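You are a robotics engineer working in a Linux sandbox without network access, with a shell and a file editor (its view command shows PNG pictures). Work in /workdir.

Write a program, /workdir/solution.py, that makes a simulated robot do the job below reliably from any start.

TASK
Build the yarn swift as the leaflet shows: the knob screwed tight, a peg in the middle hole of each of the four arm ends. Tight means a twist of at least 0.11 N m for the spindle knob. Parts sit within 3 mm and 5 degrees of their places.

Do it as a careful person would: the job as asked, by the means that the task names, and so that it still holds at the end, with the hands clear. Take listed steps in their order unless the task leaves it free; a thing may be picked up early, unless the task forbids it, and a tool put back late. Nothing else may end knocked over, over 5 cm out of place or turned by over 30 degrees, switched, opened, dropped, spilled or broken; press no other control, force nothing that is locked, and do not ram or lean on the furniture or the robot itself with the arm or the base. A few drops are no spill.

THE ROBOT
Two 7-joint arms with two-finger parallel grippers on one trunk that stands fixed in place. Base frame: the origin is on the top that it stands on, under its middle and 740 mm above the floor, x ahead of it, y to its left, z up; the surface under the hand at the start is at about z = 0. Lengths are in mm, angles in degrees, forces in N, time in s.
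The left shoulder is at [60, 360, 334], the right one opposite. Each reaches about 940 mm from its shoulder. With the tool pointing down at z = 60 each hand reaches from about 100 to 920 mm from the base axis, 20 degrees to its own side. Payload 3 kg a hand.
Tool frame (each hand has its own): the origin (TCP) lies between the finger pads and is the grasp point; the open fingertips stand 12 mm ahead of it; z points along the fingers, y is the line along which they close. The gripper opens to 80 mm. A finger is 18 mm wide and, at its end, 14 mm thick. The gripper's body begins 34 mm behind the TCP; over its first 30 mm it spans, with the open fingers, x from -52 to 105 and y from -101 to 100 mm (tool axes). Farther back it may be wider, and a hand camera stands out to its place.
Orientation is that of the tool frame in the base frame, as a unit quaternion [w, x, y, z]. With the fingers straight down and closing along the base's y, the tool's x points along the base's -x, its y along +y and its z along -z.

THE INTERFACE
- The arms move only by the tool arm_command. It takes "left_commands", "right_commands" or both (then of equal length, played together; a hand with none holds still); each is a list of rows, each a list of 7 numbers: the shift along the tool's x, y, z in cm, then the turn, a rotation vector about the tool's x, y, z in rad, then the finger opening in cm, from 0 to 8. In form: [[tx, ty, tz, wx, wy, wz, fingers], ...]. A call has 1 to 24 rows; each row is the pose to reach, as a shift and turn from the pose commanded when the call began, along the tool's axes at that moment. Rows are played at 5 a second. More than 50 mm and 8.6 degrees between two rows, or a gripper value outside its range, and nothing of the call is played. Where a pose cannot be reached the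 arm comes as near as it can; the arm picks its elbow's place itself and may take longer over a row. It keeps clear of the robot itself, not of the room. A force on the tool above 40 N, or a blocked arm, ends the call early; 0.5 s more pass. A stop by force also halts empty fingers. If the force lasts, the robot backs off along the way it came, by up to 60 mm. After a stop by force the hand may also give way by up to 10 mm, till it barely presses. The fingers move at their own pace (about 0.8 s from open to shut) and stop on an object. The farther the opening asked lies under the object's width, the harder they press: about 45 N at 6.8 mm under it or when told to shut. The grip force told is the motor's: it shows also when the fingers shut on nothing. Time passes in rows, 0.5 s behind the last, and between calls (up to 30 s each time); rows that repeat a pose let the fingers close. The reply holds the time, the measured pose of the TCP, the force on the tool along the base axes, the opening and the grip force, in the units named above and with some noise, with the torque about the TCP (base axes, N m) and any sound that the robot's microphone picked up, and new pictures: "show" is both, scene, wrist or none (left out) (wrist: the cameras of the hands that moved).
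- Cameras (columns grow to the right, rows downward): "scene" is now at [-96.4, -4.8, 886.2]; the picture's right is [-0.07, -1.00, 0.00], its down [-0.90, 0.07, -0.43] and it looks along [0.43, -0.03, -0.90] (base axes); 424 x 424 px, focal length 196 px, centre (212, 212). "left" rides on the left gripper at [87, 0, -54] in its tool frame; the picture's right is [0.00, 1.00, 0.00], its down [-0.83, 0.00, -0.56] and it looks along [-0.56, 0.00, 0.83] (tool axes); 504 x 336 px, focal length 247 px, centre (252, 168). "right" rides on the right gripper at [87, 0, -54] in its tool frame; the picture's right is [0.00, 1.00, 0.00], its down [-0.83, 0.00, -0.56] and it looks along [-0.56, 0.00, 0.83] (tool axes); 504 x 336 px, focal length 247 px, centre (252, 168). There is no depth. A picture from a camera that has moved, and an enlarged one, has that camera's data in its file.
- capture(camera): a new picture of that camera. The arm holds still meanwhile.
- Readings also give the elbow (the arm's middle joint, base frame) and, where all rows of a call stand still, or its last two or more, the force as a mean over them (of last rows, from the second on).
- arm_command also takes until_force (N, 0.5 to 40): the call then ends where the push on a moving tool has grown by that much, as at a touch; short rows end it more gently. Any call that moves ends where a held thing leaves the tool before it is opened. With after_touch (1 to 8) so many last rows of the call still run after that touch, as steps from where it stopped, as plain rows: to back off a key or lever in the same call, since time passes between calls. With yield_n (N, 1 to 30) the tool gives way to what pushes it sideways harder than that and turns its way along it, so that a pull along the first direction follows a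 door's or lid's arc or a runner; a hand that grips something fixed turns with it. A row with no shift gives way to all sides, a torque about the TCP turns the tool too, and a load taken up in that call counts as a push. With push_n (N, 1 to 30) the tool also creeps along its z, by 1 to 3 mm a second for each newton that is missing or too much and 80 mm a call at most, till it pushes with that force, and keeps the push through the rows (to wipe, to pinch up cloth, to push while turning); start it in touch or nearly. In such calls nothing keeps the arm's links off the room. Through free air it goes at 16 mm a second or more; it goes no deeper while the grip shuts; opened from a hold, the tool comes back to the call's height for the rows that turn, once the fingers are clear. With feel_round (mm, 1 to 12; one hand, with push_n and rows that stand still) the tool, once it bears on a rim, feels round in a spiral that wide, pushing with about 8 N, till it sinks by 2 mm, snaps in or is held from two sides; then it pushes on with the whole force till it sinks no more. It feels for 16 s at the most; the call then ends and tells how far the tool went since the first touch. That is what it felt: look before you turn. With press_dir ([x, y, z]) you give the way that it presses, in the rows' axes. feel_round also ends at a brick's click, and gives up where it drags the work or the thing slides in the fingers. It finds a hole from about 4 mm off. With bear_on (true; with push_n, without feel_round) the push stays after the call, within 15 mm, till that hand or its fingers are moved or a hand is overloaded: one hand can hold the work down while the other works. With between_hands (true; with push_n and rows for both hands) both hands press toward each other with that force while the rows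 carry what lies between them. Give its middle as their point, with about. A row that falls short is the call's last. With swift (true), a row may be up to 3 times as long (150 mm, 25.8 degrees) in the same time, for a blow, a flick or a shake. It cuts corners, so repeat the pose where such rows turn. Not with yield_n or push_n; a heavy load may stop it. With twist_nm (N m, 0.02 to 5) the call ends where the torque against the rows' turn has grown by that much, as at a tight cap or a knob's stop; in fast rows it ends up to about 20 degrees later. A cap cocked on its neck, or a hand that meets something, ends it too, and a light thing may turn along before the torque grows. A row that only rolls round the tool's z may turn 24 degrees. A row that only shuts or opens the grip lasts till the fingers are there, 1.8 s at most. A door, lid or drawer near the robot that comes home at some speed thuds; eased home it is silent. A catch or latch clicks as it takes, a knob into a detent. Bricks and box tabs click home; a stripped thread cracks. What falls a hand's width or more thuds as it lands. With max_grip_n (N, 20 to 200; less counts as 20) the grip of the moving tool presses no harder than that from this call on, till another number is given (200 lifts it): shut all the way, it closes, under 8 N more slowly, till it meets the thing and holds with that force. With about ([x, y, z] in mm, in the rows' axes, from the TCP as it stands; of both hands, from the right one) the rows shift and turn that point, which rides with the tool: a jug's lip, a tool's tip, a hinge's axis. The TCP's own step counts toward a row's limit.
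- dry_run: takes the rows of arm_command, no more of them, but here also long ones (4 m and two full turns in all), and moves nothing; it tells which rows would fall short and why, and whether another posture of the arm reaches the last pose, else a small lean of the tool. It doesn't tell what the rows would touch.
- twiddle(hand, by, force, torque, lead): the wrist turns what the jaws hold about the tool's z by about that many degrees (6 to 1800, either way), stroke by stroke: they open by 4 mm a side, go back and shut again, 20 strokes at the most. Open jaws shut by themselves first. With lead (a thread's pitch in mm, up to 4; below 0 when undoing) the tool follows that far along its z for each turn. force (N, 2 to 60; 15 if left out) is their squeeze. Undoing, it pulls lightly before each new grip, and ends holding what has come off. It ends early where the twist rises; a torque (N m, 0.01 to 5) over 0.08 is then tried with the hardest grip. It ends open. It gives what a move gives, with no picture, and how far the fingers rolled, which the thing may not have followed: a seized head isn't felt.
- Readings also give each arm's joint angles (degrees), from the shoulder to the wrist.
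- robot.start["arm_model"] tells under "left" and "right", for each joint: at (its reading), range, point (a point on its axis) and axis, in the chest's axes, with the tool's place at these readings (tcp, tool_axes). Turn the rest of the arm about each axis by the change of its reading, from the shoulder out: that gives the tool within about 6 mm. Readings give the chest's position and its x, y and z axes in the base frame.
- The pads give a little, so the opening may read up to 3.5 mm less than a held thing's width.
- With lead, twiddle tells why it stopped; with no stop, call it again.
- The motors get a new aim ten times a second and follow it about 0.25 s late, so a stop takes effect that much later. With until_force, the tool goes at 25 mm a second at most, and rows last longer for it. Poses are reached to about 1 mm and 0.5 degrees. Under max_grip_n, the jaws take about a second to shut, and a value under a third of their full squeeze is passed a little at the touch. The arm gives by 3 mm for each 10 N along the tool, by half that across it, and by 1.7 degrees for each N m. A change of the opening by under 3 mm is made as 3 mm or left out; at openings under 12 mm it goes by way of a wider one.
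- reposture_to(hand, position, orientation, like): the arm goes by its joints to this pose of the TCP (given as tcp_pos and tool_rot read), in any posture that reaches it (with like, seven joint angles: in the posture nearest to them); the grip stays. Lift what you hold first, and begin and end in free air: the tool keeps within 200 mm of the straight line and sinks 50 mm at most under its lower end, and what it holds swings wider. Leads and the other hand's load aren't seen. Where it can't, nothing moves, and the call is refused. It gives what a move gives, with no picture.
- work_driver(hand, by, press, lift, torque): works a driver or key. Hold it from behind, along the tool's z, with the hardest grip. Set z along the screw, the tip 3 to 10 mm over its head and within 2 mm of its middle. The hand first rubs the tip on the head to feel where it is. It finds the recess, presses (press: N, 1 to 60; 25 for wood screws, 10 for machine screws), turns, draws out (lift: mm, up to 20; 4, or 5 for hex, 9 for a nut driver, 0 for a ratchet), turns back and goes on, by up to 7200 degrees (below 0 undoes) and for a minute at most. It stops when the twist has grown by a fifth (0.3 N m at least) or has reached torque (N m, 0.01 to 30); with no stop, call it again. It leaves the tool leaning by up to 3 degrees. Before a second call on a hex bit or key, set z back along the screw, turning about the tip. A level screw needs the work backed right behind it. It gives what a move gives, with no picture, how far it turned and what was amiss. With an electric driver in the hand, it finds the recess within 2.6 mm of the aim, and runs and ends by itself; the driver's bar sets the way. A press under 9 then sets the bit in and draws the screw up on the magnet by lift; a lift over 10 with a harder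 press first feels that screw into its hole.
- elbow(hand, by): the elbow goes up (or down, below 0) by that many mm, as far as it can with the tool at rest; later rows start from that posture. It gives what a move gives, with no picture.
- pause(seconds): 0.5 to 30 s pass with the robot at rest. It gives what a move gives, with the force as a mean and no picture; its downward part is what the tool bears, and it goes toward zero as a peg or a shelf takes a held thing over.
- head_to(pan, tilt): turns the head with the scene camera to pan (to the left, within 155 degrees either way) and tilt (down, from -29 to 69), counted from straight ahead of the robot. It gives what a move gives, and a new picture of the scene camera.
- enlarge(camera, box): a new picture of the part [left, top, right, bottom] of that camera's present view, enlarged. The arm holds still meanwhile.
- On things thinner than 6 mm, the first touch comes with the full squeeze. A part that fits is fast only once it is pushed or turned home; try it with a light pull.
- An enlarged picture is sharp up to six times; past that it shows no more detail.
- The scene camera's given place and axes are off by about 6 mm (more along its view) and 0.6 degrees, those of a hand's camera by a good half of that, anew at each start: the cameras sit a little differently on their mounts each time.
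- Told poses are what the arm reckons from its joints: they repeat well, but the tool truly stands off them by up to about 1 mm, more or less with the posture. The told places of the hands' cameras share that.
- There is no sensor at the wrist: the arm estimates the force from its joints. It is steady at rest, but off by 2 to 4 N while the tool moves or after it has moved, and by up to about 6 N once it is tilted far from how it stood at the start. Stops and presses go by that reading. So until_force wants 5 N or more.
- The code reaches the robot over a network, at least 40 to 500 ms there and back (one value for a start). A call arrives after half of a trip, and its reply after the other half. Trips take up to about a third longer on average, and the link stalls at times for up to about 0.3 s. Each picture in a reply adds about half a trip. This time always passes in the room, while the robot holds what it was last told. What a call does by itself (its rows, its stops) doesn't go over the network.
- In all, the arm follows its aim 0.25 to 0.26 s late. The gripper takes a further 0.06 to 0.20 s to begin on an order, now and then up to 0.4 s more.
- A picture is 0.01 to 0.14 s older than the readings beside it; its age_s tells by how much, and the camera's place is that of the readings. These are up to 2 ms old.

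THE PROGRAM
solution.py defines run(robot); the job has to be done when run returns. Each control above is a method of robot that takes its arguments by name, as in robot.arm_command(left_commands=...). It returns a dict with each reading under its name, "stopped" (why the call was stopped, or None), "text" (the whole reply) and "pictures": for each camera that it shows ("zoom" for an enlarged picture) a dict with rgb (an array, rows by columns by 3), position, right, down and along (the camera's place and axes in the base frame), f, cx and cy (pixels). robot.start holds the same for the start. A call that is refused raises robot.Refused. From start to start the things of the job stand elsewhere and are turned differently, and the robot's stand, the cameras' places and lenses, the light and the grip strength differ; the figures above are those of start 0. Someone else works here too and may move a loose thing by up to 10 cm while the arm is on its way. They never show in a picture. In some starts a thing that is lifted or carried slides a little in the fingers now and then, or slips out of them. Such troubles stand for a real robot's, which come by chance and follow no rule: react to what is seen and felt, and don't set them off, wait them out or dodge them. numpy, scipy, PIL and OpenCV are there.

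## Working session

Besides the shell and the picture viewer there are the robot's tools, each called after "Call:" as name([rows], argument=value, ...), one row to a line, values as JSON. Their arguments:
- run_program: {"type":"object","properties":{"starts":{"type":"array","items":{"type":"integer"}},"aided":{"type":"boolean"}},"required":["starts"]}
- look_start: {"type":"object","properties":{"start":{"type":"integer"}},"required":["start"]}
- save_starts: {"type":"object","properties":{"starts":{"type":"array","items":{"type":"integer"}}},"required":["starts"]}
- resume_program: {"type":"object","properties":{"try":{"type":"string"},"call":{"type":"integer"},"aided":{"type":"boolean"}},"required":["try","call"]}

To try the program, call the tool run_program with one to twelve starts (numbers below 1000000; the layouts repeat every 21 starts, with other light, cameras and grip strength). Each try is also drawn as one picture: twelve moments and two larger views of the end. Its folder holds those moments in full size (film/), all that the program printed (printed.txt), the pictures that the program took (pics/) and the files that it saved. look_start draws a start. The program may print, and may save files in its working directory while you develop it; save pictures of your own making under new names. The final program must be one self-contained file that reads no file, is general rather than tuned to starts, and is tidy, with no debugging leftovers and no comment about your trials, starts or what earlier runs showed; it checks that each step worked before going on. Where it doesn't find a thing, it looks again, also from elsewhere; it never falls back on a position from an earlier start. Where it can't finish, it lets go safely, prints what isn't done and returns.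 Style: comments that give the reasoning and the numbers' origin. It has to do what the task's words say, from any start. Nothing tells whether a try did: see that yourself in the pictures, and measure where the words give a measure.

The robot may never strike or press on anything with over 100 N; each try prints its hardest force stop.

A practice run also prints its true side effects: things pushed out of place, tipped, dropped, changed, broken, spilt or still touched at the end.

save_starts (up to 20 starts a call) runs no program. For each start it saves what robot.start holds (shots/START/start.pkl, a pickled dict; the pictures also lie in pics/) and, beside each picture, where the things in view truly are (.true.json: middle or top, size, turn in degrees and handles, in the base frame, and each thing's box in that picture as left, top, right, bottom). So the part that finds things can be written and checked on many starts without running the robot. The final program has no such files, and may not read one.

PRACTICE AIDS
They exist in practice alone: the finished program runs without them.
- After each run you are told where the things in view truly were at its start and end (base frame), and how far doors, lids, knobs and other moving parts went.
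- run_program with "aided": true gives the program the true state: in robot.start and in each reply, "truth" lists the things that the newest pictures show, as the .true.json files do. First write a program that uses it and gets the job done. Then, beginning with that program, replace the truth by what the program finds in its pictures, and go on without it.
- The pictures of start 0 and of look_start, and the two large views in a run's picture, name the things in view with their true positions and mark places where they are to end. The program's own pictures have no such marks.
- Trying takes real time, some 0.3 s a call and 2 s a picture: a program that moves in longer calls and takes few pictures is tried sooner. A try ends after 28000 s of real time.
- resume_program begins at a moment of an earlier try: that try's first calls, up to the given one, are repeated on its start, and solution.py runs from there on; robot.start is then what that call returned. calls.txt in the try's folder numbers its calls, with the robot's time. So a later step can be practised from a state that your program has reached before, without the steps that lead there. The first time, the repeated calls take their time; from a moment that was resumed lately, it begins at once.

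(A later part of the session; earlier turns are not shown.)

View /tmp/p185.png

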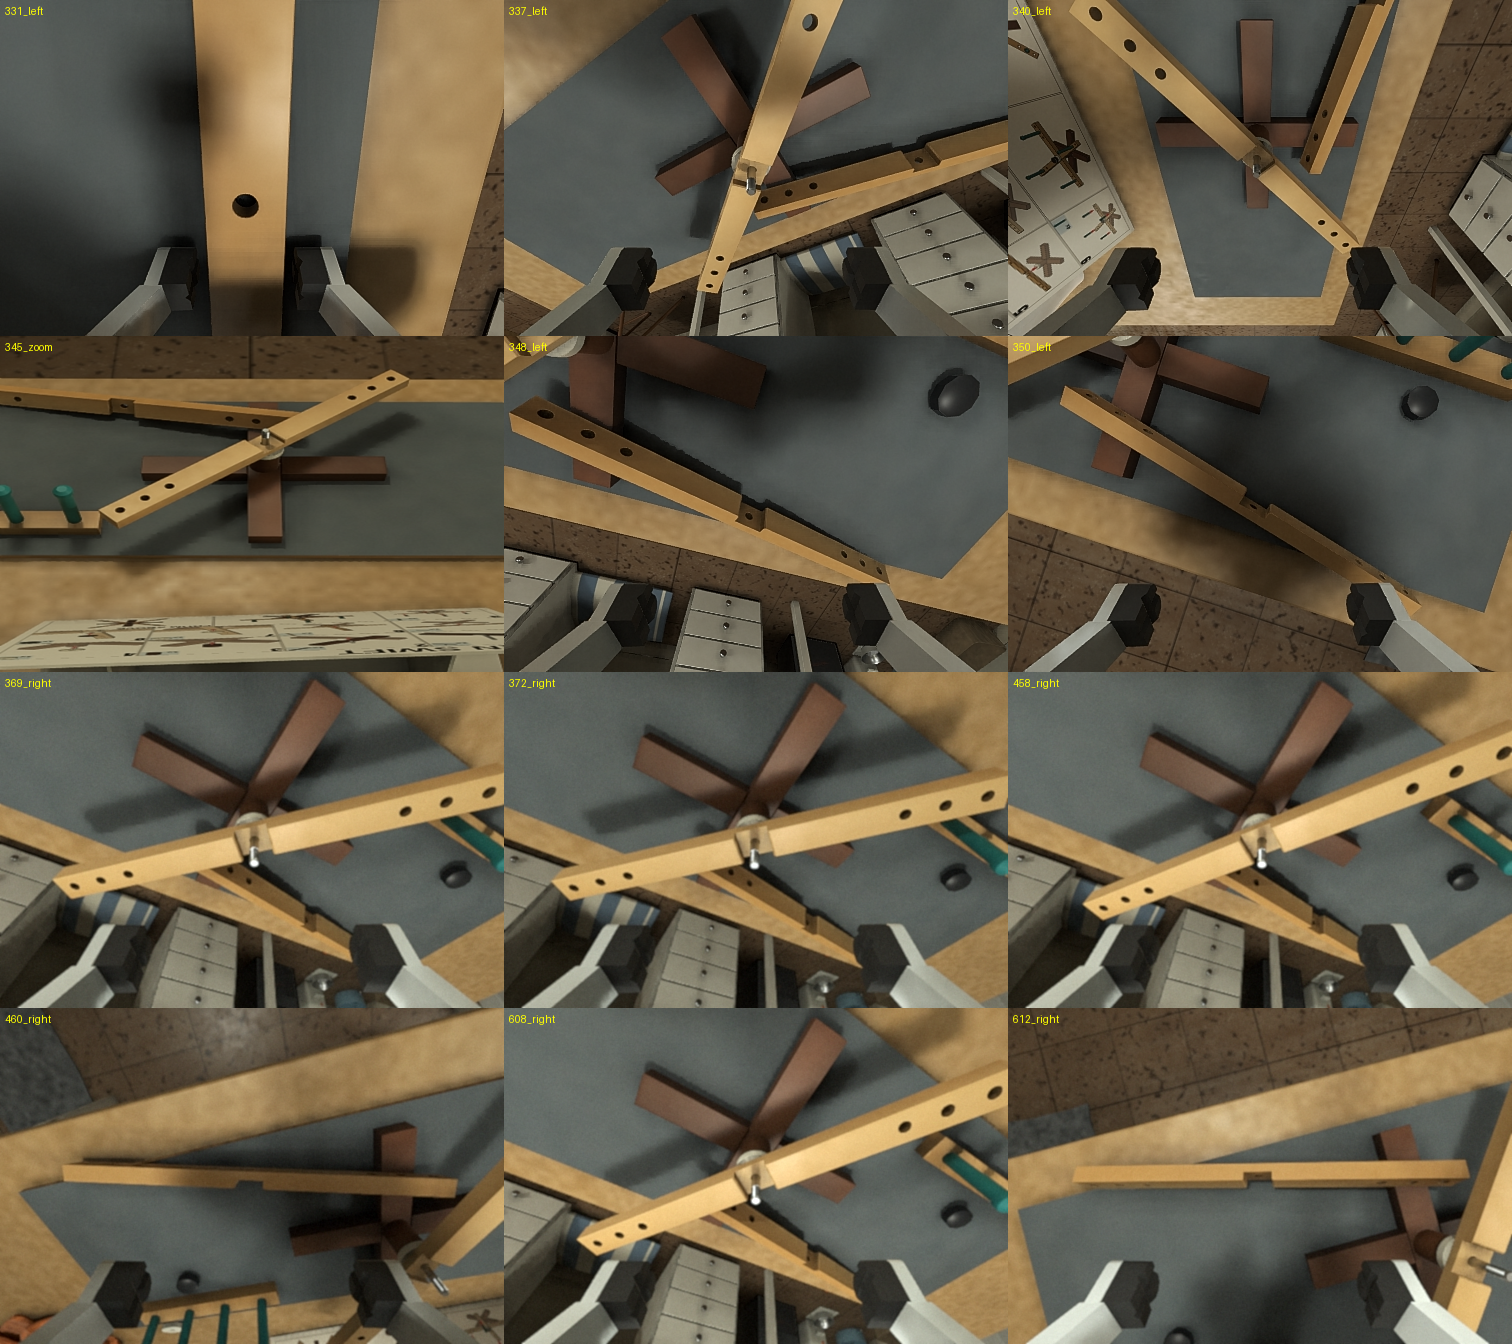

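```bash
cd /workdir && cat src/e_plan.py src/f_work.py
```

```text
# ---------------------------------------------------------------------------------------------
# Choosing grips
# ---------------------------------------------------------------------------------------------

# How a thing is gripped: its width between the pads, the heights over its middle between which
# they may touch it, the angle between yaws that suit it (0: any does), the best pitch, and the
# distances of the grip from its hole (the best first). Leaning the hand by about 34 degrees takes
# the palm out of the spindle's way and puts the camera straight over the hole.
Grip = collections.namedtuple("Grip", "width band yaw_step pitch offsets")
GRIPS = {
    FOOT: Grip(34, (-4.0, 11), 180, 36, (35, 55, 80)),
    ARM: Grip(28, (-6.0, 9), 180, 34, (32, 55, 80)),
    SPACER: Grip(32, (5.0, 20), 0, 34, (0,)),
    WASHER: Grip(38, (-2.8, 4), 0, 32, (0, 4, -4)),
    KNOB: Grip(33, (-6.0, 7.5), 36, 16, (0, 4, -4)),
    PEG: Grip(15, (14.5, 34), 0, 0, (0,)),
}
Plan = collections.namedtuple("Plan", "cost hand grip opening place")


def grips_on(thing, room, fine=False):
    """The ways in which the fingers fit round a thing: cost, tool pose in the thing's frame, opening."""
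    grip = GRIPS[thing.shape]
    yaws = range(0, 360, grip.yaw_step or (4 if fine else 15))
    pitches = [pitch for pitch in grip.pitch + span(128, 4 if fine else 8) if abs(pitch) <= 90]
    ways = itertools.product((UPRIGHT, FLIPPED), yaws, pitches, grip.offsets)
    for up, yaw, pitch, offset in ways:
        # The pad's lowest corner is 12 mm ahead of the TCP and 9 mm beside it.
        height = grip.band[0] + 12 * np.cos(np.radians(pitch)) + 9 * abs(np.sin(np.radians(pitch)))
        frame = thing.pose @ pose_of(rotation=up @ turn(Z, yaw))
        tool = frame @ pose_of((offset, 0, height), tool_rotation(0, pitch))
        if angle_between(tool[:3, 2], -Z) > 53:
            continue
        # A thing that lies on its side or leans has to be taken higher up.
        wide, narrow = (max(0.0, -room.over_floor(carry(tool, hand_points(grip.width + spare)))) for spare in (12, 6))
        line = np.outer(np.arange(*grip.band, 0.5), Z) + X * offset * (thing.shape in (FOOT, ARM))
        for spare, higher in ((12, wide), (6, narrow), (6, narrow + 8)):
            held = shifted(tool, higher * Z)
            # The pads have to cover 4 mm of the line along which they meet the thing.
            x, _, z = carry(inverse(held) @ frame, line).T
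            if higher > 10 or np.sum((np.abs(x) < 9) & (z < 12)) < 8:
                continue
            cost = room.crowding(carry(held, hand_points(grip.width + spare)))
            if cost < np.inf:
                cost += 4 * (spare < 12) + abs(pitch - grip.pitch) / 11 + 3 * (pitch < 0) + higher / 2
                cost += 4 * (offset != grip.offsets[0]) + 4 * (offset > 60)
                cost += 20 * (thing.shape is PEG and pitch > 32)      # seen end on, it shows no lean
                yield cost, inverse(thing.pose) @ held, grip.width + spare
                break


def alike(shape, pose):
    """All poses, for a round thing every 30 degrees, in which a thing sits as it does in this one."""
    flips = (UPRIGHT, FLIPPED) if shape in (SPACER, WASHER) else (UPRIGHT,)
    yaws = range(0, 360, 180 if shape in (FOOT, ARM) else 30)
    return [pose @ pose_of(rotation=turn(Z, yaw) @ flip) for yaw in yaws for flip in flips]


def best_place(hand, room, grip, opening, goals, drop):
    """The cheapest way to bring a gripped thing to one of its goals, as cost and tool pose. The
    hand may stay up to drop mm short of it, where the thing slides the rest of the way."""
    best = (np.inf, None)
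    for goal in goals:
        tool = goal @ grip
        cost = hand.effort(tool, room)
        if cost < best[0]:
            points = carry(tool, hand_points(opening))
            short = max(0.0, room.lift(points, 3))
            if short <= drop:
                cost += max(0, short - 3) / 3 + room.crowding(points + Z * (short + 3)) / 4
                best = min(best, (cost, tool), key=first)
    return best


def best_plan(hands, room, thing, grips, goals, drop):
    """The cheapest way to take a thing to one of its goals by one of some grips, or None."""
    picks = [(cost + hand.effort(thing.pose @ grip, room) + hand.parked, hand, grip, opening)
             for (cost, grip, opening), hand in itertools.product(grips, hands)]
    least, best = np.inf, None
    for cost, hand, grip, opening in sorted(picks, key=first):
        if cost < least:
            more, place = best_place(hand, room, grip, opening, goals, drop)
            if cost + more < least:
                least, best = cost + more, Plan(cost + more, hand, grip, opening, place)
    return best


def free_spots(bench, thing, rest, planned):
    """Poses on the board in which a thing lies well clear of the others and of what is planned,
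    the best first."""
    rotation, height, period = rest
    room = Room(bench, bench.besides(thing) + planned)
    gaps, spots = room.gaps(), bench.places(10)
    spots = spots[bench.on_board(spots, 22)] + Z * height
    found = []
    for yaw in heading(bench.board[:3, 0]) + np.arange(0, max(period, 1), 90):
        turned = turn(Z, yaw) @ rotation
        points = spots[:, None] + thing.shape.skin[::len(thing.shape.skin) // 80, :3] @ turned.T
        gap = gaps[room.cells(points)].min(axis=1)
        borne = bench.on_board(points.reshape(-1, 3)).reshape(len(spots), -1).mean(axis=1)
        scores = np.minimum(gap, 60) + 60 * borne - 0.03 * np.linalg.norm(spots - thing.position, axis=1)
        scores[(gap < 12) | (borne < 0.75)] = -np.inf
        for _ in range(3):
            best = scores.argmax()
            found.append((scores[best], pose_of(spots[best], turned)))
            scores[np.linalg.norm(spots - spots[best], axis=1) < 80] = -np.inf
    return [pose for score, pose in sorted(found, key=first, reverse=True) if score > -np.inf]


# ---------------------------------------------------------------------------------------------
# Looking, fetching and putting down
# ---------------------------------------------------------------------------------------------

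class Worker:
    """The two hands at the bench. One works at a time while the other waits at its side."""

    def __init__(self, robot):
        self.robot, self.bench = robot, Bench()
        self.hands = [Hand(robot, "right"), Hand(robot, "left")]
        self.head_correction = np.eye(4)
        self.swift_height = 100      # over the middle of its foot
        self.missed_at = []       # where a thing was not to be seen as the hand came down on it
        self.poor_views = []      # where the camera was when a close look failed

    def room(self, *without):
        return Room(self.bench, [thing for thing in self.bench.things if thing not in without])

    def travel(self, hand, goal, opening=None):
        """Straight up as far as the way needs, across, and straight down. The way clears all that
        the swift's arms can sweep, wherever they are thought to stand."""
        room = self.room(hand.held)
        room.cover(self.bench.base.position + self.swift_height * Z, 200)
        points = hand.points() if opening is None else np.vstack([hand.points(), hand_points(opening)])
        way = [hand.aim] + hand.path(hand.aim, goal, 15, 4)
        lifts = [headroom(room, np.vstack([carry(pose, points), *hand.forearm(pose)])) for pose in way]
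        level = max(pose[2, 3] + lift for pose, lift in zip(way, lifts)) if max(lifts) > 0 else 0
        while level < 400 and any(hand.is_cramped(hand.wrist(raised(pose, level))[0]) for pose in way):
            level = max(level, 160) + 40      # near the shoulder, the way leads over it
        mm, degrees = (40, 8) if hand.held is None else (28, 6)
        if level > hand.aim[2, 3]:
            hand.glide(raised(hand.aim, level), mm / 2)
        if opening is not None:
            hand.opening = opening
        hand.raise_elbow()
        hand.glide(raised(goal, level), mm, degrees)
        if level > goal[2, 3]:
            hand.raise_elbow()
            hand.glide(goal, mm / 2)

    def park(self, hand):
        """Out at its own side, an arm is clear of the other one and of the head's view."""
        if not hand.parked:
            self.travel(hand, pose_of((480, 400 * hand.outward, 300), tool_rotation(-45 * hand.outward)))
            hand.glide(pose_of((420, 620 * hand.outward, 330), tool_rotation(0)))
            hand.parked = True

    def use(self, hand):
        for other in self.hands:
            if other is not hand:
                self.park(other)
        return hand

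    def hand_for(self, point):
        """The hand that is at work if the point is near the middle, else the one on that side."""
        return max(self.hands, key=lambda hand: hand.outward * point[1] + 300 * (not hand.parked))

    def look_from(self, hand, pose):
        self.travel(hand, cleared(self.room(), pose), 80)
        return hand.look()

    def views(self, hand, point, pitches, distance, yaws=range(0, 360, 30)):
        """Pictures of a point at several pitches, from the side where the hand has most ease.
        Near its shoulder it may have to keep farther off, or to lean outward for a slanting view."""
        room, ways = self.room(), []
        for yaw, farther, outward in itertools.product(yaws, (0, 80), (False, True)):
            poses = [viewpoint(point, yaw, 58 if outward and pitch < 20 else pitch, distance + farther)
                     for pitch in pitches]
            cost = sum(hand.effort(safe := cleared(room, pose), room) + apart(safe, pose) / 10 for pose in poses)
            cost += 4 * sum(np.linalg.norm(carry(poses[0], LENS) - eye) < 90 for eye in self.poor_views)
            ways.append((cost + farther / 10 + 8 * outward, poses))
        cost, poses = min(ways, key=first)
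        if cost == np.inf:
            raise Trouble("there is no place to look from")
        return [self.look_from(hand, pose) for pose in poses]

    def survey(self):
        """Look the bench over from the head, in three enlargements."""
        bench = self.bench
        for hand in self.hands:
            self.park(hand)
        whole = Picture(self.robot.head_to(pan=0, tilt=57)["pictures"]["scene"])
        boxes = [whole.box_around(grid((230, 730), (y - 235, y + 235), [0])) for y in (-410, 0, 410)]
        tiles = [self.robot.enlarge(camera="scene", box=box)["pictures"]["zoom"] for box in boxes]
        picture = Picture(stitched(tiles), self.head_correction)
        if bench.board is None:
            bench.find_board(picture)
        bench.note_clutter(picture)
        bench.take_stock(picture, height=4)
        return picture

    def calibrate(self, overview):
        """Find how each hand camera truly sits, by views of the spindle's foot from all round,
        and then move the head's findings to agree with the hands'."""
        bench, base = self.bench, self.bench.base
        rough = base.position
        for hand in self.hands:
            self.use(hand)
            pictures, poses, guess = [], [], base.pose
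            for yaw, pitch, distance in ((0, 34, 230), (0, 0, 270), (90, 0, 270), (90, 34, 320),
                                         (180, 34, 230), (180, 0, 270), (90, 20, 230)):
                pictures.append(self.look_from(hand, viewpoint(guess[:3, 3], -hand.outward * yaw, pitch, distance)))
                pose = home_in(pictures[-1:], BASE, guess, 12 if poses else 30, 2.5, height=5)
                poses.append(refine(pictures[-1:], BASE, pose, deviations(10, 3)))
                guess = poses[0]
            alone = np.array([support([picture], BASE, own) for picture, own in zip(pictures, poses)])
            hand.correction, pose = calibrate(pictures, BASE, poses)
            together = np.array([support([picture], BASE, pose) for picture in pictures])
            if np.median(together) < FOUND or np.any(together < 0.75 * alone):
                base.lost = True
                raise Trouble("the views of the spindle's foot do not agree")
            if hand is self.hands[0]:
                error = (pose[:3, 3] - rough) * [1, 1, 0]
                self.head_correction[:3, 3] += overview.told[:3, :3].T @ error
                bench.board = shifted(bench.board, error)
                bench.clutter += error
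                for thing in bench.besides():
                    thing.put(shifted(thing.pose, error))
            base.put(pose_of([*pose[:2, 3], BOARD_TOP + 11], turn(Z, heading(pose[:3, 0]))))
            bench.refit_board(pictures, 4.0, 0.6)
            bench.refresh(pictures[3:4])

    def find_lost(self):
        """First the head looks for what is lost, then the hands look where the head cannot."""
        def missing():
            return [thing for thing in self.bench.lost() if thing.shape not in FIXTURES]

        if missing():
            self.survey()
        for spot in grid((-100, -330, -560, 100, 330, 560), (590, 360), [0])[:, [1, 0, 2]]:
            if not missing():
                return
            hand = self.use(self.hand_for(spot))
            for picture in self.views(hand, spot, (34, 0), 330):
                self.bench.refresh([picture])

    def examine(self, thing):
        """Two close views of a loose thing, one from above and one aslant, which shows a lean."""
        hand, (shape, pose) = self.use(self.hand_for(thing.position)), thing
        if shape in (FOOT, ARM):      # across the picture's width, a bar is seen whole
            pictures = self.views(hand, thing.position, (5, 34), 270, across(pose[:3, 0]))
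        elif shape is PEG and angle_between(pose[:3, 2], Z) > 8:
            pictures = self.views(hand, thing.position, (0, 34), 200, across(pose[:3, 2]))
        else:
            pictures = self.views(hand, thing.position, (0, 34), 200)
        if not self.bench.refresh(pictures, thing):
            self.poor_views.append(pictures[0].eye)
            if thing.lost or apart(thing.pose, pose) > 20:
                self.bench.mirages.append((shape, pose))
            raise Trouble(f"the {shape.name} is not where it was")

    def confirm(self, hand, thing):
        """Look again on the way down, since someone may have moved the thing, and tell its pose.
        Colours don't tell much in the hand's shadow, so edges decide. If a thing is found again at
        the very place where it was missed before, it is only hard to see there."""
        picture, others = hand.look(), self.bench.besides(thing)
        pose = refine([picture], *thing, SLIDING, others, reaches=(10, 6, 4, 3))
        if support([picture], thing.shape, pose, others) > 0.55 and apart(pose, thing.pose) < 4:
            return pose
        if any(apart(thing.pose, place) < 3 for place in self.missed_at):
            return thing.pose
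        self.missed_at.append(thing.pose)
        thing.lost = True
        raise Trouble(f"the {thing.shape.name} has moved")

    def plan(self, thing, goals, drop, *without):
        """The best way to take a thing to one of its goals that a dry run bears out, or None."""
        room = self.room(thing, *without)
        grips = list(grips_on(thing, room))
        if len(grips) < 12:      # in a tight corner, the hand may fit only within a few degrees
            grips += grips_on(thing, room, fine=True)
        for hand in self.hands:
            hand.out_of_reach.clear()
        for _ in range(8):
            plan = best_plan(self.hands, room, thing, grips, goals, drop)
            if plan is None or self.use(plan.hand).reaches(thing.pose @ plan.grip, plan.place):
                return plan
        return None

    def grasp(self, thing, plan):
        hand = self.use(plan.hand)
        self.travel(hand, shifted(thing.pose @ plan.grip, 45 * Z), plan.opening)
        thing.put(self.confirm(hand, thing))
        hand.reach_down(thing.pose @ plan.grip)
        self.confirm(hand, thing)
        hand.shut_on(thing.shape)
        hand.held, thing.source = thing, thing.pose
        self.bench.mirages.clear()
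        thing.put(thing.pose, hand)
        return hand

    def fit_in_hand(self, hand, picture, others=()):
        """How the thing sits in the fingers now. It can slide along the pads and turn between them."""
        thing, axes = hand.held, hand.pose[:3, :3]
        shape, pose = thing
        if shape is KNOB:
            # Its rounded head tells the distance badly, so unless it has plainly slid, it is taken
            # to be as far along its axis as it was when it was gripped.
            sideways = unit(np.cross(axes[:, 1], pose[:3, 2]))
            fit = refine([picture], shape, pose, deviations((1.5, 0.7, 0), (1, 1.5, 8)), reaches=(8, 5, 3, 3),
                         axes=np.column_stack([sideways, axes[:, 1], np.cross(sideways, axes[:, 1])]))
            if support([picture], shape, fit) > 0.7 and apart(fit, pose) < 2.5:
                thing.put(fit, hand)
                return
        spread = deviations((3, 0.7, 3), (1, 5, 1))
        fit = refine([picture], shape, pose, spread, others, axes=axes, reaches=(8, 5, 3, 3))
        if support([picture], shape, fit, others) < 0.8:
            spots = pose[:3, 3] + grid(span(14, 2), [0], span(14, 2)) @ axes.T
            rotations = [turn(axes[:, 1], angle) @ pose[:3, :3] for angle in span(24, 3)]
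            slid = best_fit([picture], shape, rotations, spots, 1.2, spread, others, axes=axes)
            fit = likeliest([picture], shape, [fit, slid], others)
        if support([picture], shape, fit, others) > 0.5:
            thing.put(fit, hand)
        elif shape is not KNOB:      # black between black pads, it is taken to sit as it was gripped
            raise Trouble(f"the {shape.name} cannot be made out in the fingers")

    def insert(self, hand, tool, entry, end):
        """Lower the part in steps of 3 mm, which the arm's give limits to 10 N, until it is end mm
        from the tool pose. It may catch at the mouth, or on the shoulder under the thread."""
        def at(height, aside=0.0):
            return shifted(tool, offset + aside + Z * height)

        offset, caught_at, tries = np.zeros(3), np.inf, 0
        hand.settle(at(entry + 4))
        while (height := hand.pose[2, 3] - tool[2, 3]) > end + 0.8:
            hand.move(at(max(height - 3, end - 0.5)), mm=1.6)
            sunk = hand.pose[2, 3] - tool[2, 3]
            if sunk < height - 1.2:
                continue
            if sunk < end + 2.5 or hand.held.shape in (PEG, KNOB) and sunk < entry / 2:
                return      # half on, the knob settles by itself; a peg would only drag the swift round
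            if sunk < caught_at - 2.5:
                caught_at, tries = sunk, 0
            tries += 1
            if tries > (24 if sunk > entry - 3 else 12):
                raise Trouble(f"the {hand.held.shape.name} does not go on")
            way = turn(Z, 137.5 * tries) @ X
            if sunk > entry - 3 and tries > 1:
                hand.move(at(sunk + 2))
                offset = 0.75 * sunflower(tries)
                hand.move(at(sunk + 2))
            # To and fro under a touch too light to drag the foot, it drops in as it passes the middle.
            sweep = np.concatenate([[0, 0.8], -span(1.6, 0.4), [-0.8, 0]])
            hand.play([at(sunk - 0.4, part * way) for part in sweep])

    def release(self, hand, opening):
        thing = hand.held
        thing.put(thing.pose)
        hand.open(opening)

    def spots_for(self, thing, planned):
        """Poses for putting a thing down, by the ways that it can lie. A peg cannot stand."""
        return [spot for rest in RESTS[thing.shape][thing.shape is PEG:]
                for spot in free_spots(self.bench, thing, rest, planned)]

    def put_down(self, hand, planned, spots=()):
        """Lay what the hand holds on one of the spots or on another free part of the board; if need
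        be just as it is held, where it came from, or from a little way up. A peg out of the rack
        goes back into its hole."""
        thing, opening = hand.held, GRIPS[hand.held.shape].width + 12
        hole = [thing.source] if thing.shape is PEG and is_round(PEG, thing.source) else []
        as_held = (thing.pose[:3, :3], -min(thing.shape.skin[:, :3] @ thing.pose[2, :3]), 0)
        others = [*hole, *self.spots_for(thing, planned), *free_spots(self.bench, thing, as_held, planned),
                  thing.source]
        room = self.room(thing)
        for drop, spot in [way for some in (spots, others) for way in itertools.product((3, 12, 25), some)]:
            _, tool = best_place(hand, room, inverse(thing.local), opening, alike(thing.shape, spot), drop)
            if tool is not None:
                self.travel(hand, shifted(tool, 30 * Z))
                if hole and spot is thing.source:
                    thing.source = pose_of(rotation=SIDEWAYS)      # the hole is tried only once
                    self.insert(hand, tool, TENON, 0)
                else:
                    hand.move(shifted(tool, -3 * Z), mm=3, until_force=6)
                self.release(hand, opening)
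                return
        raise Trouble(f"there is no room to put the {thing.shape.name} down")

    def put_aside(self, thing, planned, cost_of=lambda spot: 0):
        """Move a thing to the cheapest free spot, and tell whether there was a way. To turn it by
        a quarter, the hand has to lean so far that it can only let go some 10 mm up."""
        if not any(grips_on(thing, self.room(thing), fine=True)):
            return False
        spots = sorted(((cost_of(spot), spot) for spot in self.spots_for(thing, planned)), key=first)
        for drop, (cost, spot) in itertools.product((3, 12), spots):
            if cost < np.inf and (plan := self.plan(thing, alike(thing.shape, spot), drop)):
                hand = self.grasp(thing, plan)
                self.travel(hand, shifted(hand.aim, 40 * Z))
                self.fit_in_hand(hand, hand.look())
                self.put_down(hand, planned, [spot])
                return True
        return False


def sunflower(number):
    """A point of a spiral that covers the plane evenly, with about 1.8 between neighbours.
    Numbers 0 and 1 are both its middle."""
    return np.sqrt(max(0, number - 1)) * turn(Z, 137.5 * number) @ X


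def across(direction):
    """The tool's yaws at which its camera looks more or less across a direction."""
    return heading(direction) + np.array([-90, 90, -60, 60, -120, 120])


def headroom(room, points):
    """By how much points have to rise to travel safely: 20 mm from things, 30 mm over the ground."""
    return max(0, room.lift(points, 20), 30 - room.over_floor(points))


def cleared(room, pose):
    return shifted(pose, Z * headroom(room, carry(pose, hand_points(80))))
```

```bash
cd /workdir && sed -n 1,290p src/g_job.py
```

```text
# ---------------------------------------------------------------------------------------------
# The swift
# ---------------------------------------------------------------------------------------------

SPINDLE_TIP = 100 * Z      # in the frame of the foot that carries it
PEG_TIP = -50.8 * Z
WHEEL = pose_of(68 * Z, turn(Z, 45))      # the lower arm, likewise
THREAD_LENGTH = 7.5        # from where the knob first rests on the thread to its seat
FULL_THREAD = 360 * THREAD_LENGTH / 1.25      # degrees, at the pitch of M8
TIGHT = 0.14               # N m: the 0.11 asked for, and the doubt about the reading's zero


class Seat(Thing):
    """Where a part belongs, and how far above that it first meets the spindle or its hole."""

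    def __init__(self, shape, carrier, position, rotation, entry):
        super().__init__(shape)
        self.local, self.carrier, self.lost = pose_of(position, rotation), carrier, False
        self.entry, self.given = entry, None
        # How far the part may slide down by itself when it is let go. A bar stays in its notch.
        self.drop = {SPACER: 20, WASHER: 20, FOOT: 8, ARM: 6}.get(shape, 1)

    @property
    def part(self):
        """The part that it was given, for as long as that is there."""
        return self.given if self.given and self.given.carrier is self and not self.given.lost else None

    def give(self, part, rotation):
        self.given = part
        part.put(pose_of(self.position, rotation), self)


class Builder(Worker):
    def __init__(self, robot):
        super().__init__(robot)
        base = self.bench.base

        def on_spindle(shape, height, rotation=UPRIGHT):
            return Seat(shape, base, height * Z, rotation, SPINDLE_TIP[2] - height - shape.skin[:, 2].min())

        # Heights of the parts' middles: feet 22 mm thick, spacer 40, washers 8, arms 18, knob 21.
        self.wheel = on_spindle(ARM, WHEEL[2, 3], WHEEL[:3, :3])      # the arms turn freely, as one
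        upper_arm = Seat(ARM, self.wheel, (0, 0, 0), CROSSWISE, self.wheel.entry)
        self.knob = on_spindle(KNOB, 96.5 + THREAD_LENGTH)
        self.stack = [on_spindle(FOOT, 0, CROSSWISE), on_spindle(SPACER, 31),
                      on_spindle(WASHER, 55), self.wheel, upper_arm, on_spindle(WASHER, 81), self.knob]
        self.holes = [Seat(PEG, self.wheel, 155 * out + 43.5 * Z, UPRIGHT, TENON) for out in circle(4)]
        self.home, self.astray = None, False       # where the swift belongs; whether it was missed
        self.screwed, self.tight = 0.0, False      # degrees that the knob has been turned

    def mounted(self, shape):
        return [seat.part for seat in self.stack if seat.shape is shape and seat.part]

    def arm_with(self, hole):
        return max(self.mounted(ARM), key=lambda arm: abs(arm.pose[:3, 0] @ (hole.position - arm.position)))

    def surroundings(self, *without):
        """The room that the things round the swift take."""
        return Room(self.bench, [thing for thing in self.bench.loose(*KIT) if thing not in (self.bench.base, *without)])

    def planned(self, thing):
        """The bars that will be on the spindle by the time a thing is needed."""
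        bars = [(BOTH_FEET, self.home), (BOTH_ARMS, self.home @ WHEEL)]
        return bars[:1] if thing.shape in (FOOT, SPACER, ARM) else bars

    def begin(self):
        overview = self.survey()
        if self.bench.base.lost:
            raise Trouble("the foot with the spindle is not to be seen")
        self.calibrate(overview)
        self.home = self.bench.base.pose

    def locate_swift(self, picture):
        """The swift is light and shifts a little with each part, and its arms turn at a touch.
        Once they are on, they tell where it stands; the feet are often hidden then."""
        bench, base = self.bench, self.bench.base
        feet, arms = [base] + self.mounted(FOOT), self.mounted(ARM)
        self.astray = True
        if arms:
            wheel = follow(picture, (ARM, BOTH_ARMS)[len(arms) - 1], self.wheel.pose, bench.besides(*arms),
                           180 / len(arms), 110)
            if wheel is None:
                raise Trouble("the swift is not where it was")
            base.put(shifted(base.pose, wheel[:3, 3] - self.wheel.position))
            self.wheel.put(wheel, base)
        shape, others = (BASE, BOTH_FEET)[len(feet) - 1], bench.besides(*feet)
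        if picture.share(shape, base.pose, others) > 0.15:
            pose = follow(picture, shape, base.pose, others, 180 / len(feet), 0 if arms else 110)
            if pose is None and not arms:
                raise Trouble("the swift is not where it was")
            if pose is not None:
                base.put(pose)
            if arms:
                self.wheel.put(pose_of(self.wheel.position, wheel[:3, :3]), base)
        self.astray = False

    def view_swift(self, point):
        """Look at a point of the swift, aslant so that heights show, and across its foot."""
        hand = self.use(self.hand_for(point))
        picture, = self.views(hand, point, (0,), 230, across(self.bench.base.pose[:3, 0]))
        self.locate_swift(picture)
        return hand, picture

    def choose(self, seat):
        """The loose part for a seat: the nearest, which is most in the way. An arm has to lie the
        right way up, and a fallen peg may have to wait until the rack is empty."""
        def rank(part):
            wrong = seat.shape is ARM and part.pose[2, 2] * seat.pose[2, 2] < 0.5
            hemmed = seat.shape is PEG and not any(grips_on(part, self.room(part)))
            return wrong or hemmed, apart(part.pose, self.bench.base.pose)

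        self.find_lost()
        parts = self.bench.loose(seat.shape)
        if not parts:
            raise Trouble(f"no {seat.shape.name} is to be found")
        return min(parts, key=rank)

    def clear_way(self, seat, part):
        """Put aside what lies where a bar is to go, or could not be gripped once it is there."""
        for thing in self.bench.loose(ARM, SPACER, WASHER, KNOB, PEG):
            if thing is part or apart(thing.pose, seat.pose) > 400:
                continue
            points = carry(inverse(seat.pose) @ thing.pose, thing.shape.skin[:, :3])
            later = Room(self.bench, self.bench.besides(thing, part) + [seat])
            barred = any(grips_on(thing, self.room(thing, part))) and not any(grips_on(thing, later))
            if seat.shape.depth_inside(points).max() > -8 or barred:
                self.examine(thing)
                if not self.put_aside(thing, self.planned(thing)):
                    raise Trouble(f"there is no way to put the {thing.shape.name} aside")

    def make_room(self, part, seat):
        """A part that cannot be taken to its seat as it lies is moved to where it can be gripped
        afresh. If it is hemmed in, what is round it has to give way first."""
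        def cost_of(spot):
            there = Thing(part.shape)
            there.put(spot)
            plan = apart(spot, part.pose) > 30 and self.plan(there, alike(*seat), seat.drop, part)
            return plan.cost if plan else np.inf

        moved = [part]
        while not self.put_aside(part, self.planned(part), cost_of):
            if not (self.swing_clear_of(part) or self.move_neighbour(part, moved) or self.carry_clear_of(part)):
                raise Trouble(f"the {part.shape.name} is hemmed in")
            self.examine(part)

    def swing_clear_of(self, part):
        """Turn the arms as far from a part under them as the pegs in the rack allow. Tells whether
        they were turned."""
        def is_open(angle):
            return all(room.lift(carry(swung(arm.pose, base.position, angle), ARM.skin[:, :3]), 6) <= 0
                       for arm in arms)

        arms, base = self.mounted(ARM), self.bench.base
        if not arms or apart(part.pose, base.pose) > 320:      # an arm's 200 and the palm's 120
            return False
        room = self.surroundings(part)
        angles = [angle for sign in (-1, 1) for angle in itertools.takewhile(is_open, sign * np.arange(0, 90, 5))]
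        bearing = heading(part.position - base.position) - heading(self.wheel.pose[:3, 0])
        angle = max(angles, key=lambda a: abs(wrap(bearing - a, 180 / len(arms))) - abs(a) / 10, default=0)
        if abs(angle) > 5:
            self.swing(heading(self.wheel.local[:3, 0]) + angle)
        return abs(angle) > 5

    def move_neighbour(self, part, moved):
        """Put aside the nearest thing that has not been moved yet, and tell whether there was one.
        Pegs leave the rack last and only if that helps, since they have to be laid on their side.
        The palm is too wide to get down between crossed arms, so the last resort is to take the
        topmost part off the spindle again."""
        def gap(thing):
            points = carry(inverse(part.pose) @ thing.pose, thing.shape.skin[:, :3])
            return -part.shape.depth_inside(points).max()

        near = sorted((thing for thing in self.bench.loose(*GRIPS) if gap(thing) < 80), key=gap)
        racked = [thing for thing in near if thing.shape is PEG and is_round(*thing)]
        near = [thing for thing in near if thing not in racked]
        if racked and any(grips_on(part, self.room(part, *racked))):
            near += racked
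        if self.knob.part is None and apart(part.pose, self.bench.base.pose) < 180:
            near += [seat.part for seat in self.stack if seat.part][-1:]
        for thing in near:
            if thing not in moved:
                moved.append(thing)
                if thing.carrier is None:
                    self.examine(thing)
                if self.put_aside(thing, self.planned(thing)):
                    return True
        return False

    def fetch(self, seat):
        """Get the part for a seat into a hand, with a grip that also suits putting it on."""
        part = self.choose(seat)
        if seat.shape in (FOOT, ARM):
            self.clear_way(seat, part)
        self.examine(part)
        plan = self.plan(part, alike(*seat), seat.drop)
        if plan is None:
            self.make_room(part, seat)
            raise Trouble(f"the {part.shape.name} could not be taken as it lay")
        return self.grasp(part, plan), plan

    def take_aim(self, hand, seat, plan):
        """Hold the part beside the spindle or the hole and see both in one picture, so that the
        camera's errors cancel. Returns the tool pose that has the part on its seat."""
        part, bench = hand.held, self.bench
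        if seat.shape in (FOOT, ARM):
            aside = 42 * plan.place[:3, 1]
        else:
            aside = -(14 if seat.shape is PEG else 38) * unit(plan.place[:3, 0] * [1, 1, 0])
        self.travel(hand, shifted(plan.place, aside + Z * (seat.entry + 14)))
        picture = hand.look()
        self.fit_in_hand(hand, picture)
        if seat.shape is PEG:
            host, mouth = self.arm_with(seat), seat.position - 34.5 * Z
            pose = home_in([picture], *host, 8, 1.2, bench.besides(host), turning=0.7)
            if support([picture], ARM, pose, bench.besides(host)) < 0.5:
                self.astray = True
                raise Trouble("the arm is not where it was")
        else:
            expected = bench.base.pose
            self.locate_swift(picture)
            if apart(bench.base.pose, expected) > 12:
                raise Trouble("the swift has moved")
            host, mouth = bench.base, carry(bench.base.pose, SPINDLE_TIP)
            pose = host.pose
        close = hand.zoom(picture, mouth, 22)
        pose = refine([close], host.shape, pose, deviations((1.5, 1.5, 0.1), 0), bench.besides(host),
                      reaches=(14, 8, 5, 4))
        goal = shifted(seat.pose, (carry(pose @ inverse(host.pose), mouth) - mouth) * [1, 1, 0])
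        tools = [pose @ inverse(part.local) for pose in alike(seat.shape, goal)]
        return min(tools, key=lambda tool: np.linalg.norm(tool[:3, :3] - plan.place[:3, :3]))

    def is_in(self, hand, hole, goal):
        """Whether a peg that is still held has gone into its hole. One that misses may meet no force
        to speak of: the arm's end gives by 10 mm and more, or the peg turns in the fingers."""
        if hand.held.position[2] > goal[2, 3] + 2.5:
            return False
        picture, arm = hand.look(), self.arm_with(hole)
        level, others = shifted(arm.pose, goal[:3, 3] - hole.position), self.bench.besides(arm)
        hinge = unit(np.cross(Z, hole.position - arm.position))
        dips = [pose_of(level[:3, 3], turn(hinge, angle) @ level[:3, :3]) for angle in range(7)]
        fits = [refine([picture], ARM, pose, deviations((3, 3, 0.5), (0.4, 0.4, 1.5)), others) for pose in dips]
        found = likeliest([picture], ARM, fits, others)
        self.fit_in_hand(hand, picture, [(ARM, found)])
        seated = found @ inverse(level) @ goal
        off = carry(inverse(seated) @ hand.held.pose, PEG_TIP) - PEG_TIP
        return np.hypot(*off[:2]) < 6 and off[2] < TENON / 2

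    def steer_home(self, hand):
        """The work nudges the light foot about; a part that is held on its spindle takes it back."""
        base = self.bench.base
        way = self.home[:3, 3] - base.position
        if 1.5 < np.linalg.norm(way) < 15:
            hand.move(shifted(hand.aim, way), mm=1)
            base.put(shifted(base.pose, way))

    def put_on(self, seat):
        if seat is self.knob:
            self.screwed, self.tight, seat.local[2, 3] = 0.0, False, 96.5 + THREAD_LENGTH
        hand, plan = self.fetch(seat)
        part, base = hand.held, self.bench.base
        for misses in range(14):
            tool = self.take_aim(hand, seat, plan)
            short = self.room(part).lift(carry(tool, hand_points(plan.opening)), 3)
            # If a fresh aim misses too, the pictures mislead, and the places round it are tried.
            self.insert(hand, shifted(tool, 1.1 * sunflower(misses)), seat.entry, np.clip(short, 0, seat.drop))
            if seat.shape is not PEG or self.is_in(hand, seat, tool @ part.local):
                break
        else:
            raise Trouble("the peg does not go into its hole")
        if seat.shape not in (KNOB, PEG):
            base.put(pose_of([*part.position[:2], base.position[2]], base.pose[:3, :3]))
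            self.steer_home(hand)
        rotation = (tool @ part.local)[:3, :3]
        self.release(hand, plan.opening)
        seat.give(part, rotation)

    def sits(self, seat, picture):
        """Whether a picture shows a part on its seat. One that is caught stays 8 mm higher or more."""
        part, others = seat.part, self.bench.besides(seat.part)
        pose = refine([picture], *part, deviations((0.7, 0.7, 3), 2), others, reaches=(6, 4, 3, 2))
        seen = quality([picture], part.shape, pose, others) > 0.5 or support([picture], part.shape, pose, others) > 0.8
        return seen and apart(pose, part.pose) < 4.5 and angle_between(pose[:3, 2], part.pose[:3, 2]) < 4.5

    def seek(self, pictures, seat, part):
        """The pose of a part that is on its seat or anywhere straight above it, or None."""
        shape, others = seat.shape, self.bench.besides(part)
        yaws = {FOOT: span(90, 2), ARM: span(90, 1.5), KNOB: (-12, 0, 12)}.get(shape, [0])
        rotations = [turn(Z, yaw) @ seat.pose[:3, :3] for yaw in yaws]
```

```bash
cd /workdir && sed -n 290,546p src/g_job.py
```

```text
        rotations = [turn(Z, yaw) @ seat.pose[:3, :3] for yaw in yaws]
        fits = [best_fit(pictures, shape, rotations, seat.position + np.outer(middle + span(12, 3), Z), 2,
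                         deviations((1.5, 1.5, 4), 4), others)
                for middle in np.arange(6, seat.entry + 16, 25)]
        fits = [pose for pose in fits if quality(pictures, shape, pose, others) > 0.55
                and any(is_plain(picture, shape, pose, others) for picture in pictures)]
        return likeliest(pictures, shape, fits, others) if fits else None

    def filled(self, seat):
        """Whether a seat has its part. A part that slipped on its way may have slid home too, and
        one that is caught higher up counts as loose where it is."""
        part = seat.part or next((thing for thing in self.bench.lost() if thing.shape is seat.shape), None)
        if part is None:
            return False
        hand, picture = self.view_swift(seat.position)
        if seat.part and self.sits(seat, picture):
            return True
        pictures = [picture] + self.views(hand, seat.position + Z * seat.entry / 2, (0,), 260, across(hand.aim[:3, 0]))
        pose = self.seek(pictures, seat, part)
        if pose is None:
            part.forget()
        elif apart(pose, seat.pose) > 4.5:
            part.put(pose)
        else:
            seat.give(part, seat.pose[:3, :3])
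            self.locate_swift(picture)
        return seat.part is not None

    def mount(self, seat):
        if not self.filled(seat):
            self.put_on(seat)
            if not self.filled(seat):
                raise Trouble(f"the {seat.shape.name} does not sit in its place")

    def stack_up(self, last):
        """Fill a seat on the spindle, and first any under it whose part had to come off again."""
        for seat in self.stack[:self.stack.index(last) + 1]:
            if seat is last or seat.part is None:
                self.square_up()
                self.mount(seat)

    def swing(self, yaw):
        """Turn the arms about the spindle until the lower one stands at a yaw from the foot."""
        self.view_swift(self.wheel.position)
        axis, bar = self.bench.base.position, self.mounted(ARM)[-1]
        angle, room = wrap(yaw - heading(self.wheel.local[:3, 0]), 180), self.room(bar)
        ways = [(cost + hand.effort(tool, room) + hand.strain(swung(tool, axis, angle)), hand, tool, opening)
                for cost, grip, opening in grips_on(bar, room)
                for hand, tool in itertools.product(self.hands, [bar.pose @ grip])]
        cost, hand, tool, opening = min(ways, key=first, default=[np.inf] * 4)
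        if cost == np.inf:
            raise Trouble("there is no way to turn the arms")
        self.travel(self.use(hand), shifted(tool, 45 * Z), opening)
        hand.reach_down(tool)
        hand.shut_on(bar.shape)
        hand.play([swung(tool, axis, part) for part in [*steps(0, angle, 3), angle, angle]])
        hand.open(opening)
        self.wheel.put(swung(self.wheel.pose, axis, angle), self.bench.base)
        self.view_swift(self.wheel.position)

    def square_up(self, slack=2.5):
        """Turn the arms back to the leaflet's 45 degrees from the feet if they are over slack off."""
        def error():
            return wrap(45 - heading(self.wheel.local[:3, 0]), 180)

        if not self.mounted(ARM):
            self.wheel.local = WHEEL
        if abs(error()) > slack:
            self.swing(45)
            if abs(error()) > 2.5:
                raise Trouble("the arms do not stand as the leaflet shows")

    def holds_fast(self, hand, zero):
        """Turn on in small steps to learn whether the knob is tight. The reading of the twist can be
        0.2 N m off, so the camera has to confirm it: only a tight knob drags the whole swift round.
        A push from the side may turn it by 2 degrees as well, so it has to follow by twice that."""
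        def yaws():
            self.locate_swift(hand.look())
            return np.array([heading(part.pose[:3, 0]) for part in (self.bench.base, self.wheel)])

        before, twists = yaws(), []
        for step in range(16):
            hand.roll(2.5, 2)
            twists.append(hand.torque[2] - zero)
            twist, dragged = np.mean(twists[-3:]), wrap(before - yaws()).min()
            if dragged > 4 and twist > TIGHT:
                print(f"The knob holds against {twist:.2f} N m.")
                return True
            if dragged > 12 or step > 0 and dragged < 1 and twist < TIGHT / 2:
                break
        return False

    def stroke(self, hand, zeros):
        """One grip on the knob and a clockwise turn, slow near the seat. zeros gathers the torque
        readings without a twist."""
        def bear_down():
            # The swift would spin along at 0.1 N m; 8 mm of the arm's give are 17 N, good for 0.3.
            hand.move(shifted(hand.aim, -8 * Z), mm=3)

        hand.shut_on(KNOB)
        if self.screwed > 720:
            self.steer_home(hand)
        start = tool_angles(hand.pose)[0]
        bear_down()
        zeros.append(hand.torque[2])
        angle, rows, twist = (144, 12, 0.3) if self.screwed < FULL_THREAD - 250 else (72, 20, 0.2)
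        if not hand.roll(angle, rows, twist_nm=twist):
            bear_down()      # the stop has taken the push off
            self.tight = self.holds_fast(hand, np.mean(zeros))
        self.screwed += wrap(start - tool_angles(hand.pose)[0])
        hand.move(shifted(hand.aim, Z * (hand.pose[2, 3] - hand.aim[2, 3])))
        hand.open(46)
        left = 0 if self.tight else max(0, 1 - self.screwed / FULL_THREAD)
        self.knob.local[2, 3] = 96.5 + THREAD_LENGTH * left
        self.knob.give(self.knob.part, turn(Z, tool_angles(hand.pose)[0]))

    def knob_grip(self, hand):
        """The pads on flats of the ten-sided head, at a height that suits the whole thread, and the
        wrist wound back by half a stroke."""
        flat, axis = heading(self.knob.part.pose[:3, 0]), self.bench.base.position
        yaw = flat + 36 * round((hand.easiest_yaw(axis) + 72 - flat) / 36)
        return pose_of(axis + 105.5 * Z, tool_rotation(yaw))

    def reach_knob(self):
        hand = self.use(self.hand_for(self.knob.position))
        self.travel(hand, shifted(self.knob_grip(hand), 45 * Z), 46)
        self.locate_swift(hand.look())
        hand.reach_down(self.knob_grip(hand))
        return hand

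    def tighten(self):
        """Screw the knob down, stroke by stroke."""
        self.stack_up(self.knob)
        hand, zeros = self.reach_knob(), []
        while not self.tight and self.screwed < FULL_THREAD + 1080:
            hand.glide(self.knob_grip(hand))
            self.stroke(hand, zeros)
            self.locate_swift(hand.look())
        if not (self.tight and self.filled(self.knob)):
            self.screwed, self.tight = self.screwed - 360, False
            raise Trouble("the knob does not come tight")

    def rise_for(self, room, pose):
        """How far the swift would have to rise from a pose to clear the things in a room."""
        base = self.bench.base
        parts = [base] + [seat.part for seat in self.stack + self.holes if seat.part]
        points = np.vstack([carry(pose @ inverse(base.pose) @ own, shape.skin[:, :3]) for shape, own in parts])
        return max(0, room.lift(points + 1.5 * Z, 6))

    def carry_swift(self, goal):
        """Take the swift to a pose by its tight knob. The first 3 mm of lift bear its weight, so
        that no twist comes on the thread."""
        hand, base, room = self.reach_knob(), self.bench.base, self.surroundings()
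        way = base.position - goal[:3, 3]
        lift = Z * (3 + max(self.rise_for(room, shifted(goal, part * way)) for part in steps(0, 1, 0.05)))
        end, pace = goal @ inverse(base.pose) @ hand.aim, np.clip(np.linalg.norm(way) / 15, 1, 8)
        hand.shut_on(KNOB)
        base.put(base.pose, hand)
        self.astray = True
        try:
            for pose in (shifted(hand.aim, lift), shifted(end, lift), end):
                hand.move(pose, mm=pace, degrees=1)
        finally:
            base.put(pose_of([*base.position[:2], goal[2, 3]], turn(Z, heading(base.pose[:3, 0]))))
        hand.open(46)
        self.view_swift(self.knob.position)

    def carry_clear_of(self, part):
        """Once its knob is tight, the whole swift can give way to a part that lies between its feet.
        Tells whether it did."""
        if not self.tight or apart(part.pose, self.bench.base.pose) > 210:
            return False
        room = self.surroundings()
        for along in sorted(span(360, 20), key=abs):
            goal = shifted(self.home, along * self.bench.board[:3, 0])
            if apart(goal, part.pose) > 220 and not self.rise_for(room, goal):
                self.carry_swift(goal)
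                return True
        return False

    def bring_home(self):
        """Put the swift back where it belongs. Tightening, too, turns and shifts it a little."""
        base = self.bench.base
        for _ in range(3):
            there = apart(base.pose, self.home) < 1.8 and angle_between(base.pose[:3, 0], self.home[:3, 0]) < 3
            if there or self.rise_for(self.surroundings(), self.home):
                return
            self.carry_swift(self.home)

    def next_hole(self):
        """The hole nearest to the pegs comes last: a peg there would be in the hand's way."""
        pegs = self.bench.loose(PEG, RACK)
        return max((hole for hole in self.holes if hole.part is None),
                   key=lambda hole: sum(apart(hole.pose, peg.pose) for peg in pegs))

    def recover(self):
        for hand in self.hands:
            self.empty(hand)
        if self.astray:
            middle = self.bench.base.position
            self.locate_swift(*self.views(self.use(self.hand_for(middle)), middle, (34,), 380))

    def empty(self, hand):
        if hand.held is None and hand.opening == 0:
            hand.open(min(80, round(hand.width) + 12))
        if hand.tangled:
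            hand.untangle()
        if hand.held is not None:
            self.put_down(hand, self.planned(hand.held))

    def persist(self, step, *arguments):
        """Try a step up to twenty times, with the hands emptied in between."""
        for attempt in range(20):
            try:
                if attempt:
                    self.recover()
                return step(*arguments)
            except (Trouble, self.robot.Refused) as trouble:
                print(f"Once more: {trouble}.")
        raise Trouble("a step has failed twenty times")

    def build(self):
        self.persist(self.begin)
        for seat in self.stack:
            self.persist(self.stack_up, seat)
        self.persist(self.tighten)
        self.persist(self.bring_home)
        self.persist(self.square_up, 1.0)      # a degree is 2.7 mm at the pegs' holes
        self.swift_height = 162      # with pegs
        for _ in self.holes:
            self.persist(self.square_up)
            self.persist(self.mount, self.next_hole())
            self.persist(self.bring_home)
        self.persist(self.square_up)
        for hole in self.holes:      # a last look at each peg
            self.persist(self.mount, hole)

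    def withdraw(self):
        """Both hands let go and move clear, whatever went wrong before."""
        for hand, step in itertools.product(self.hands, (self.empty, self.empty, self.park)):
            with contextlib.suppress(Trouble, self.robot.Refused):
                step(hand)

    def undone(self):
        jobs = [f"the {seat.shape.name} is not on the spindle" for seat in self.stack if seat.part is None]
        jobs += ["the knob is not tight"] * (not self.tight)
        return jobs + ["an arm end has no peg" for hole in self.holes if hole.part is None]


def run(robot):
    builder = Builder(robot)
    try:
        builder.build()
    except Trouble as trouble:
        print(f"Stopped: {trouble}.")
    builder.withdraw()
    print(f"Not done: {'; '.join(builder.undone())}." if builder.undone() else "The swift is built.")
```

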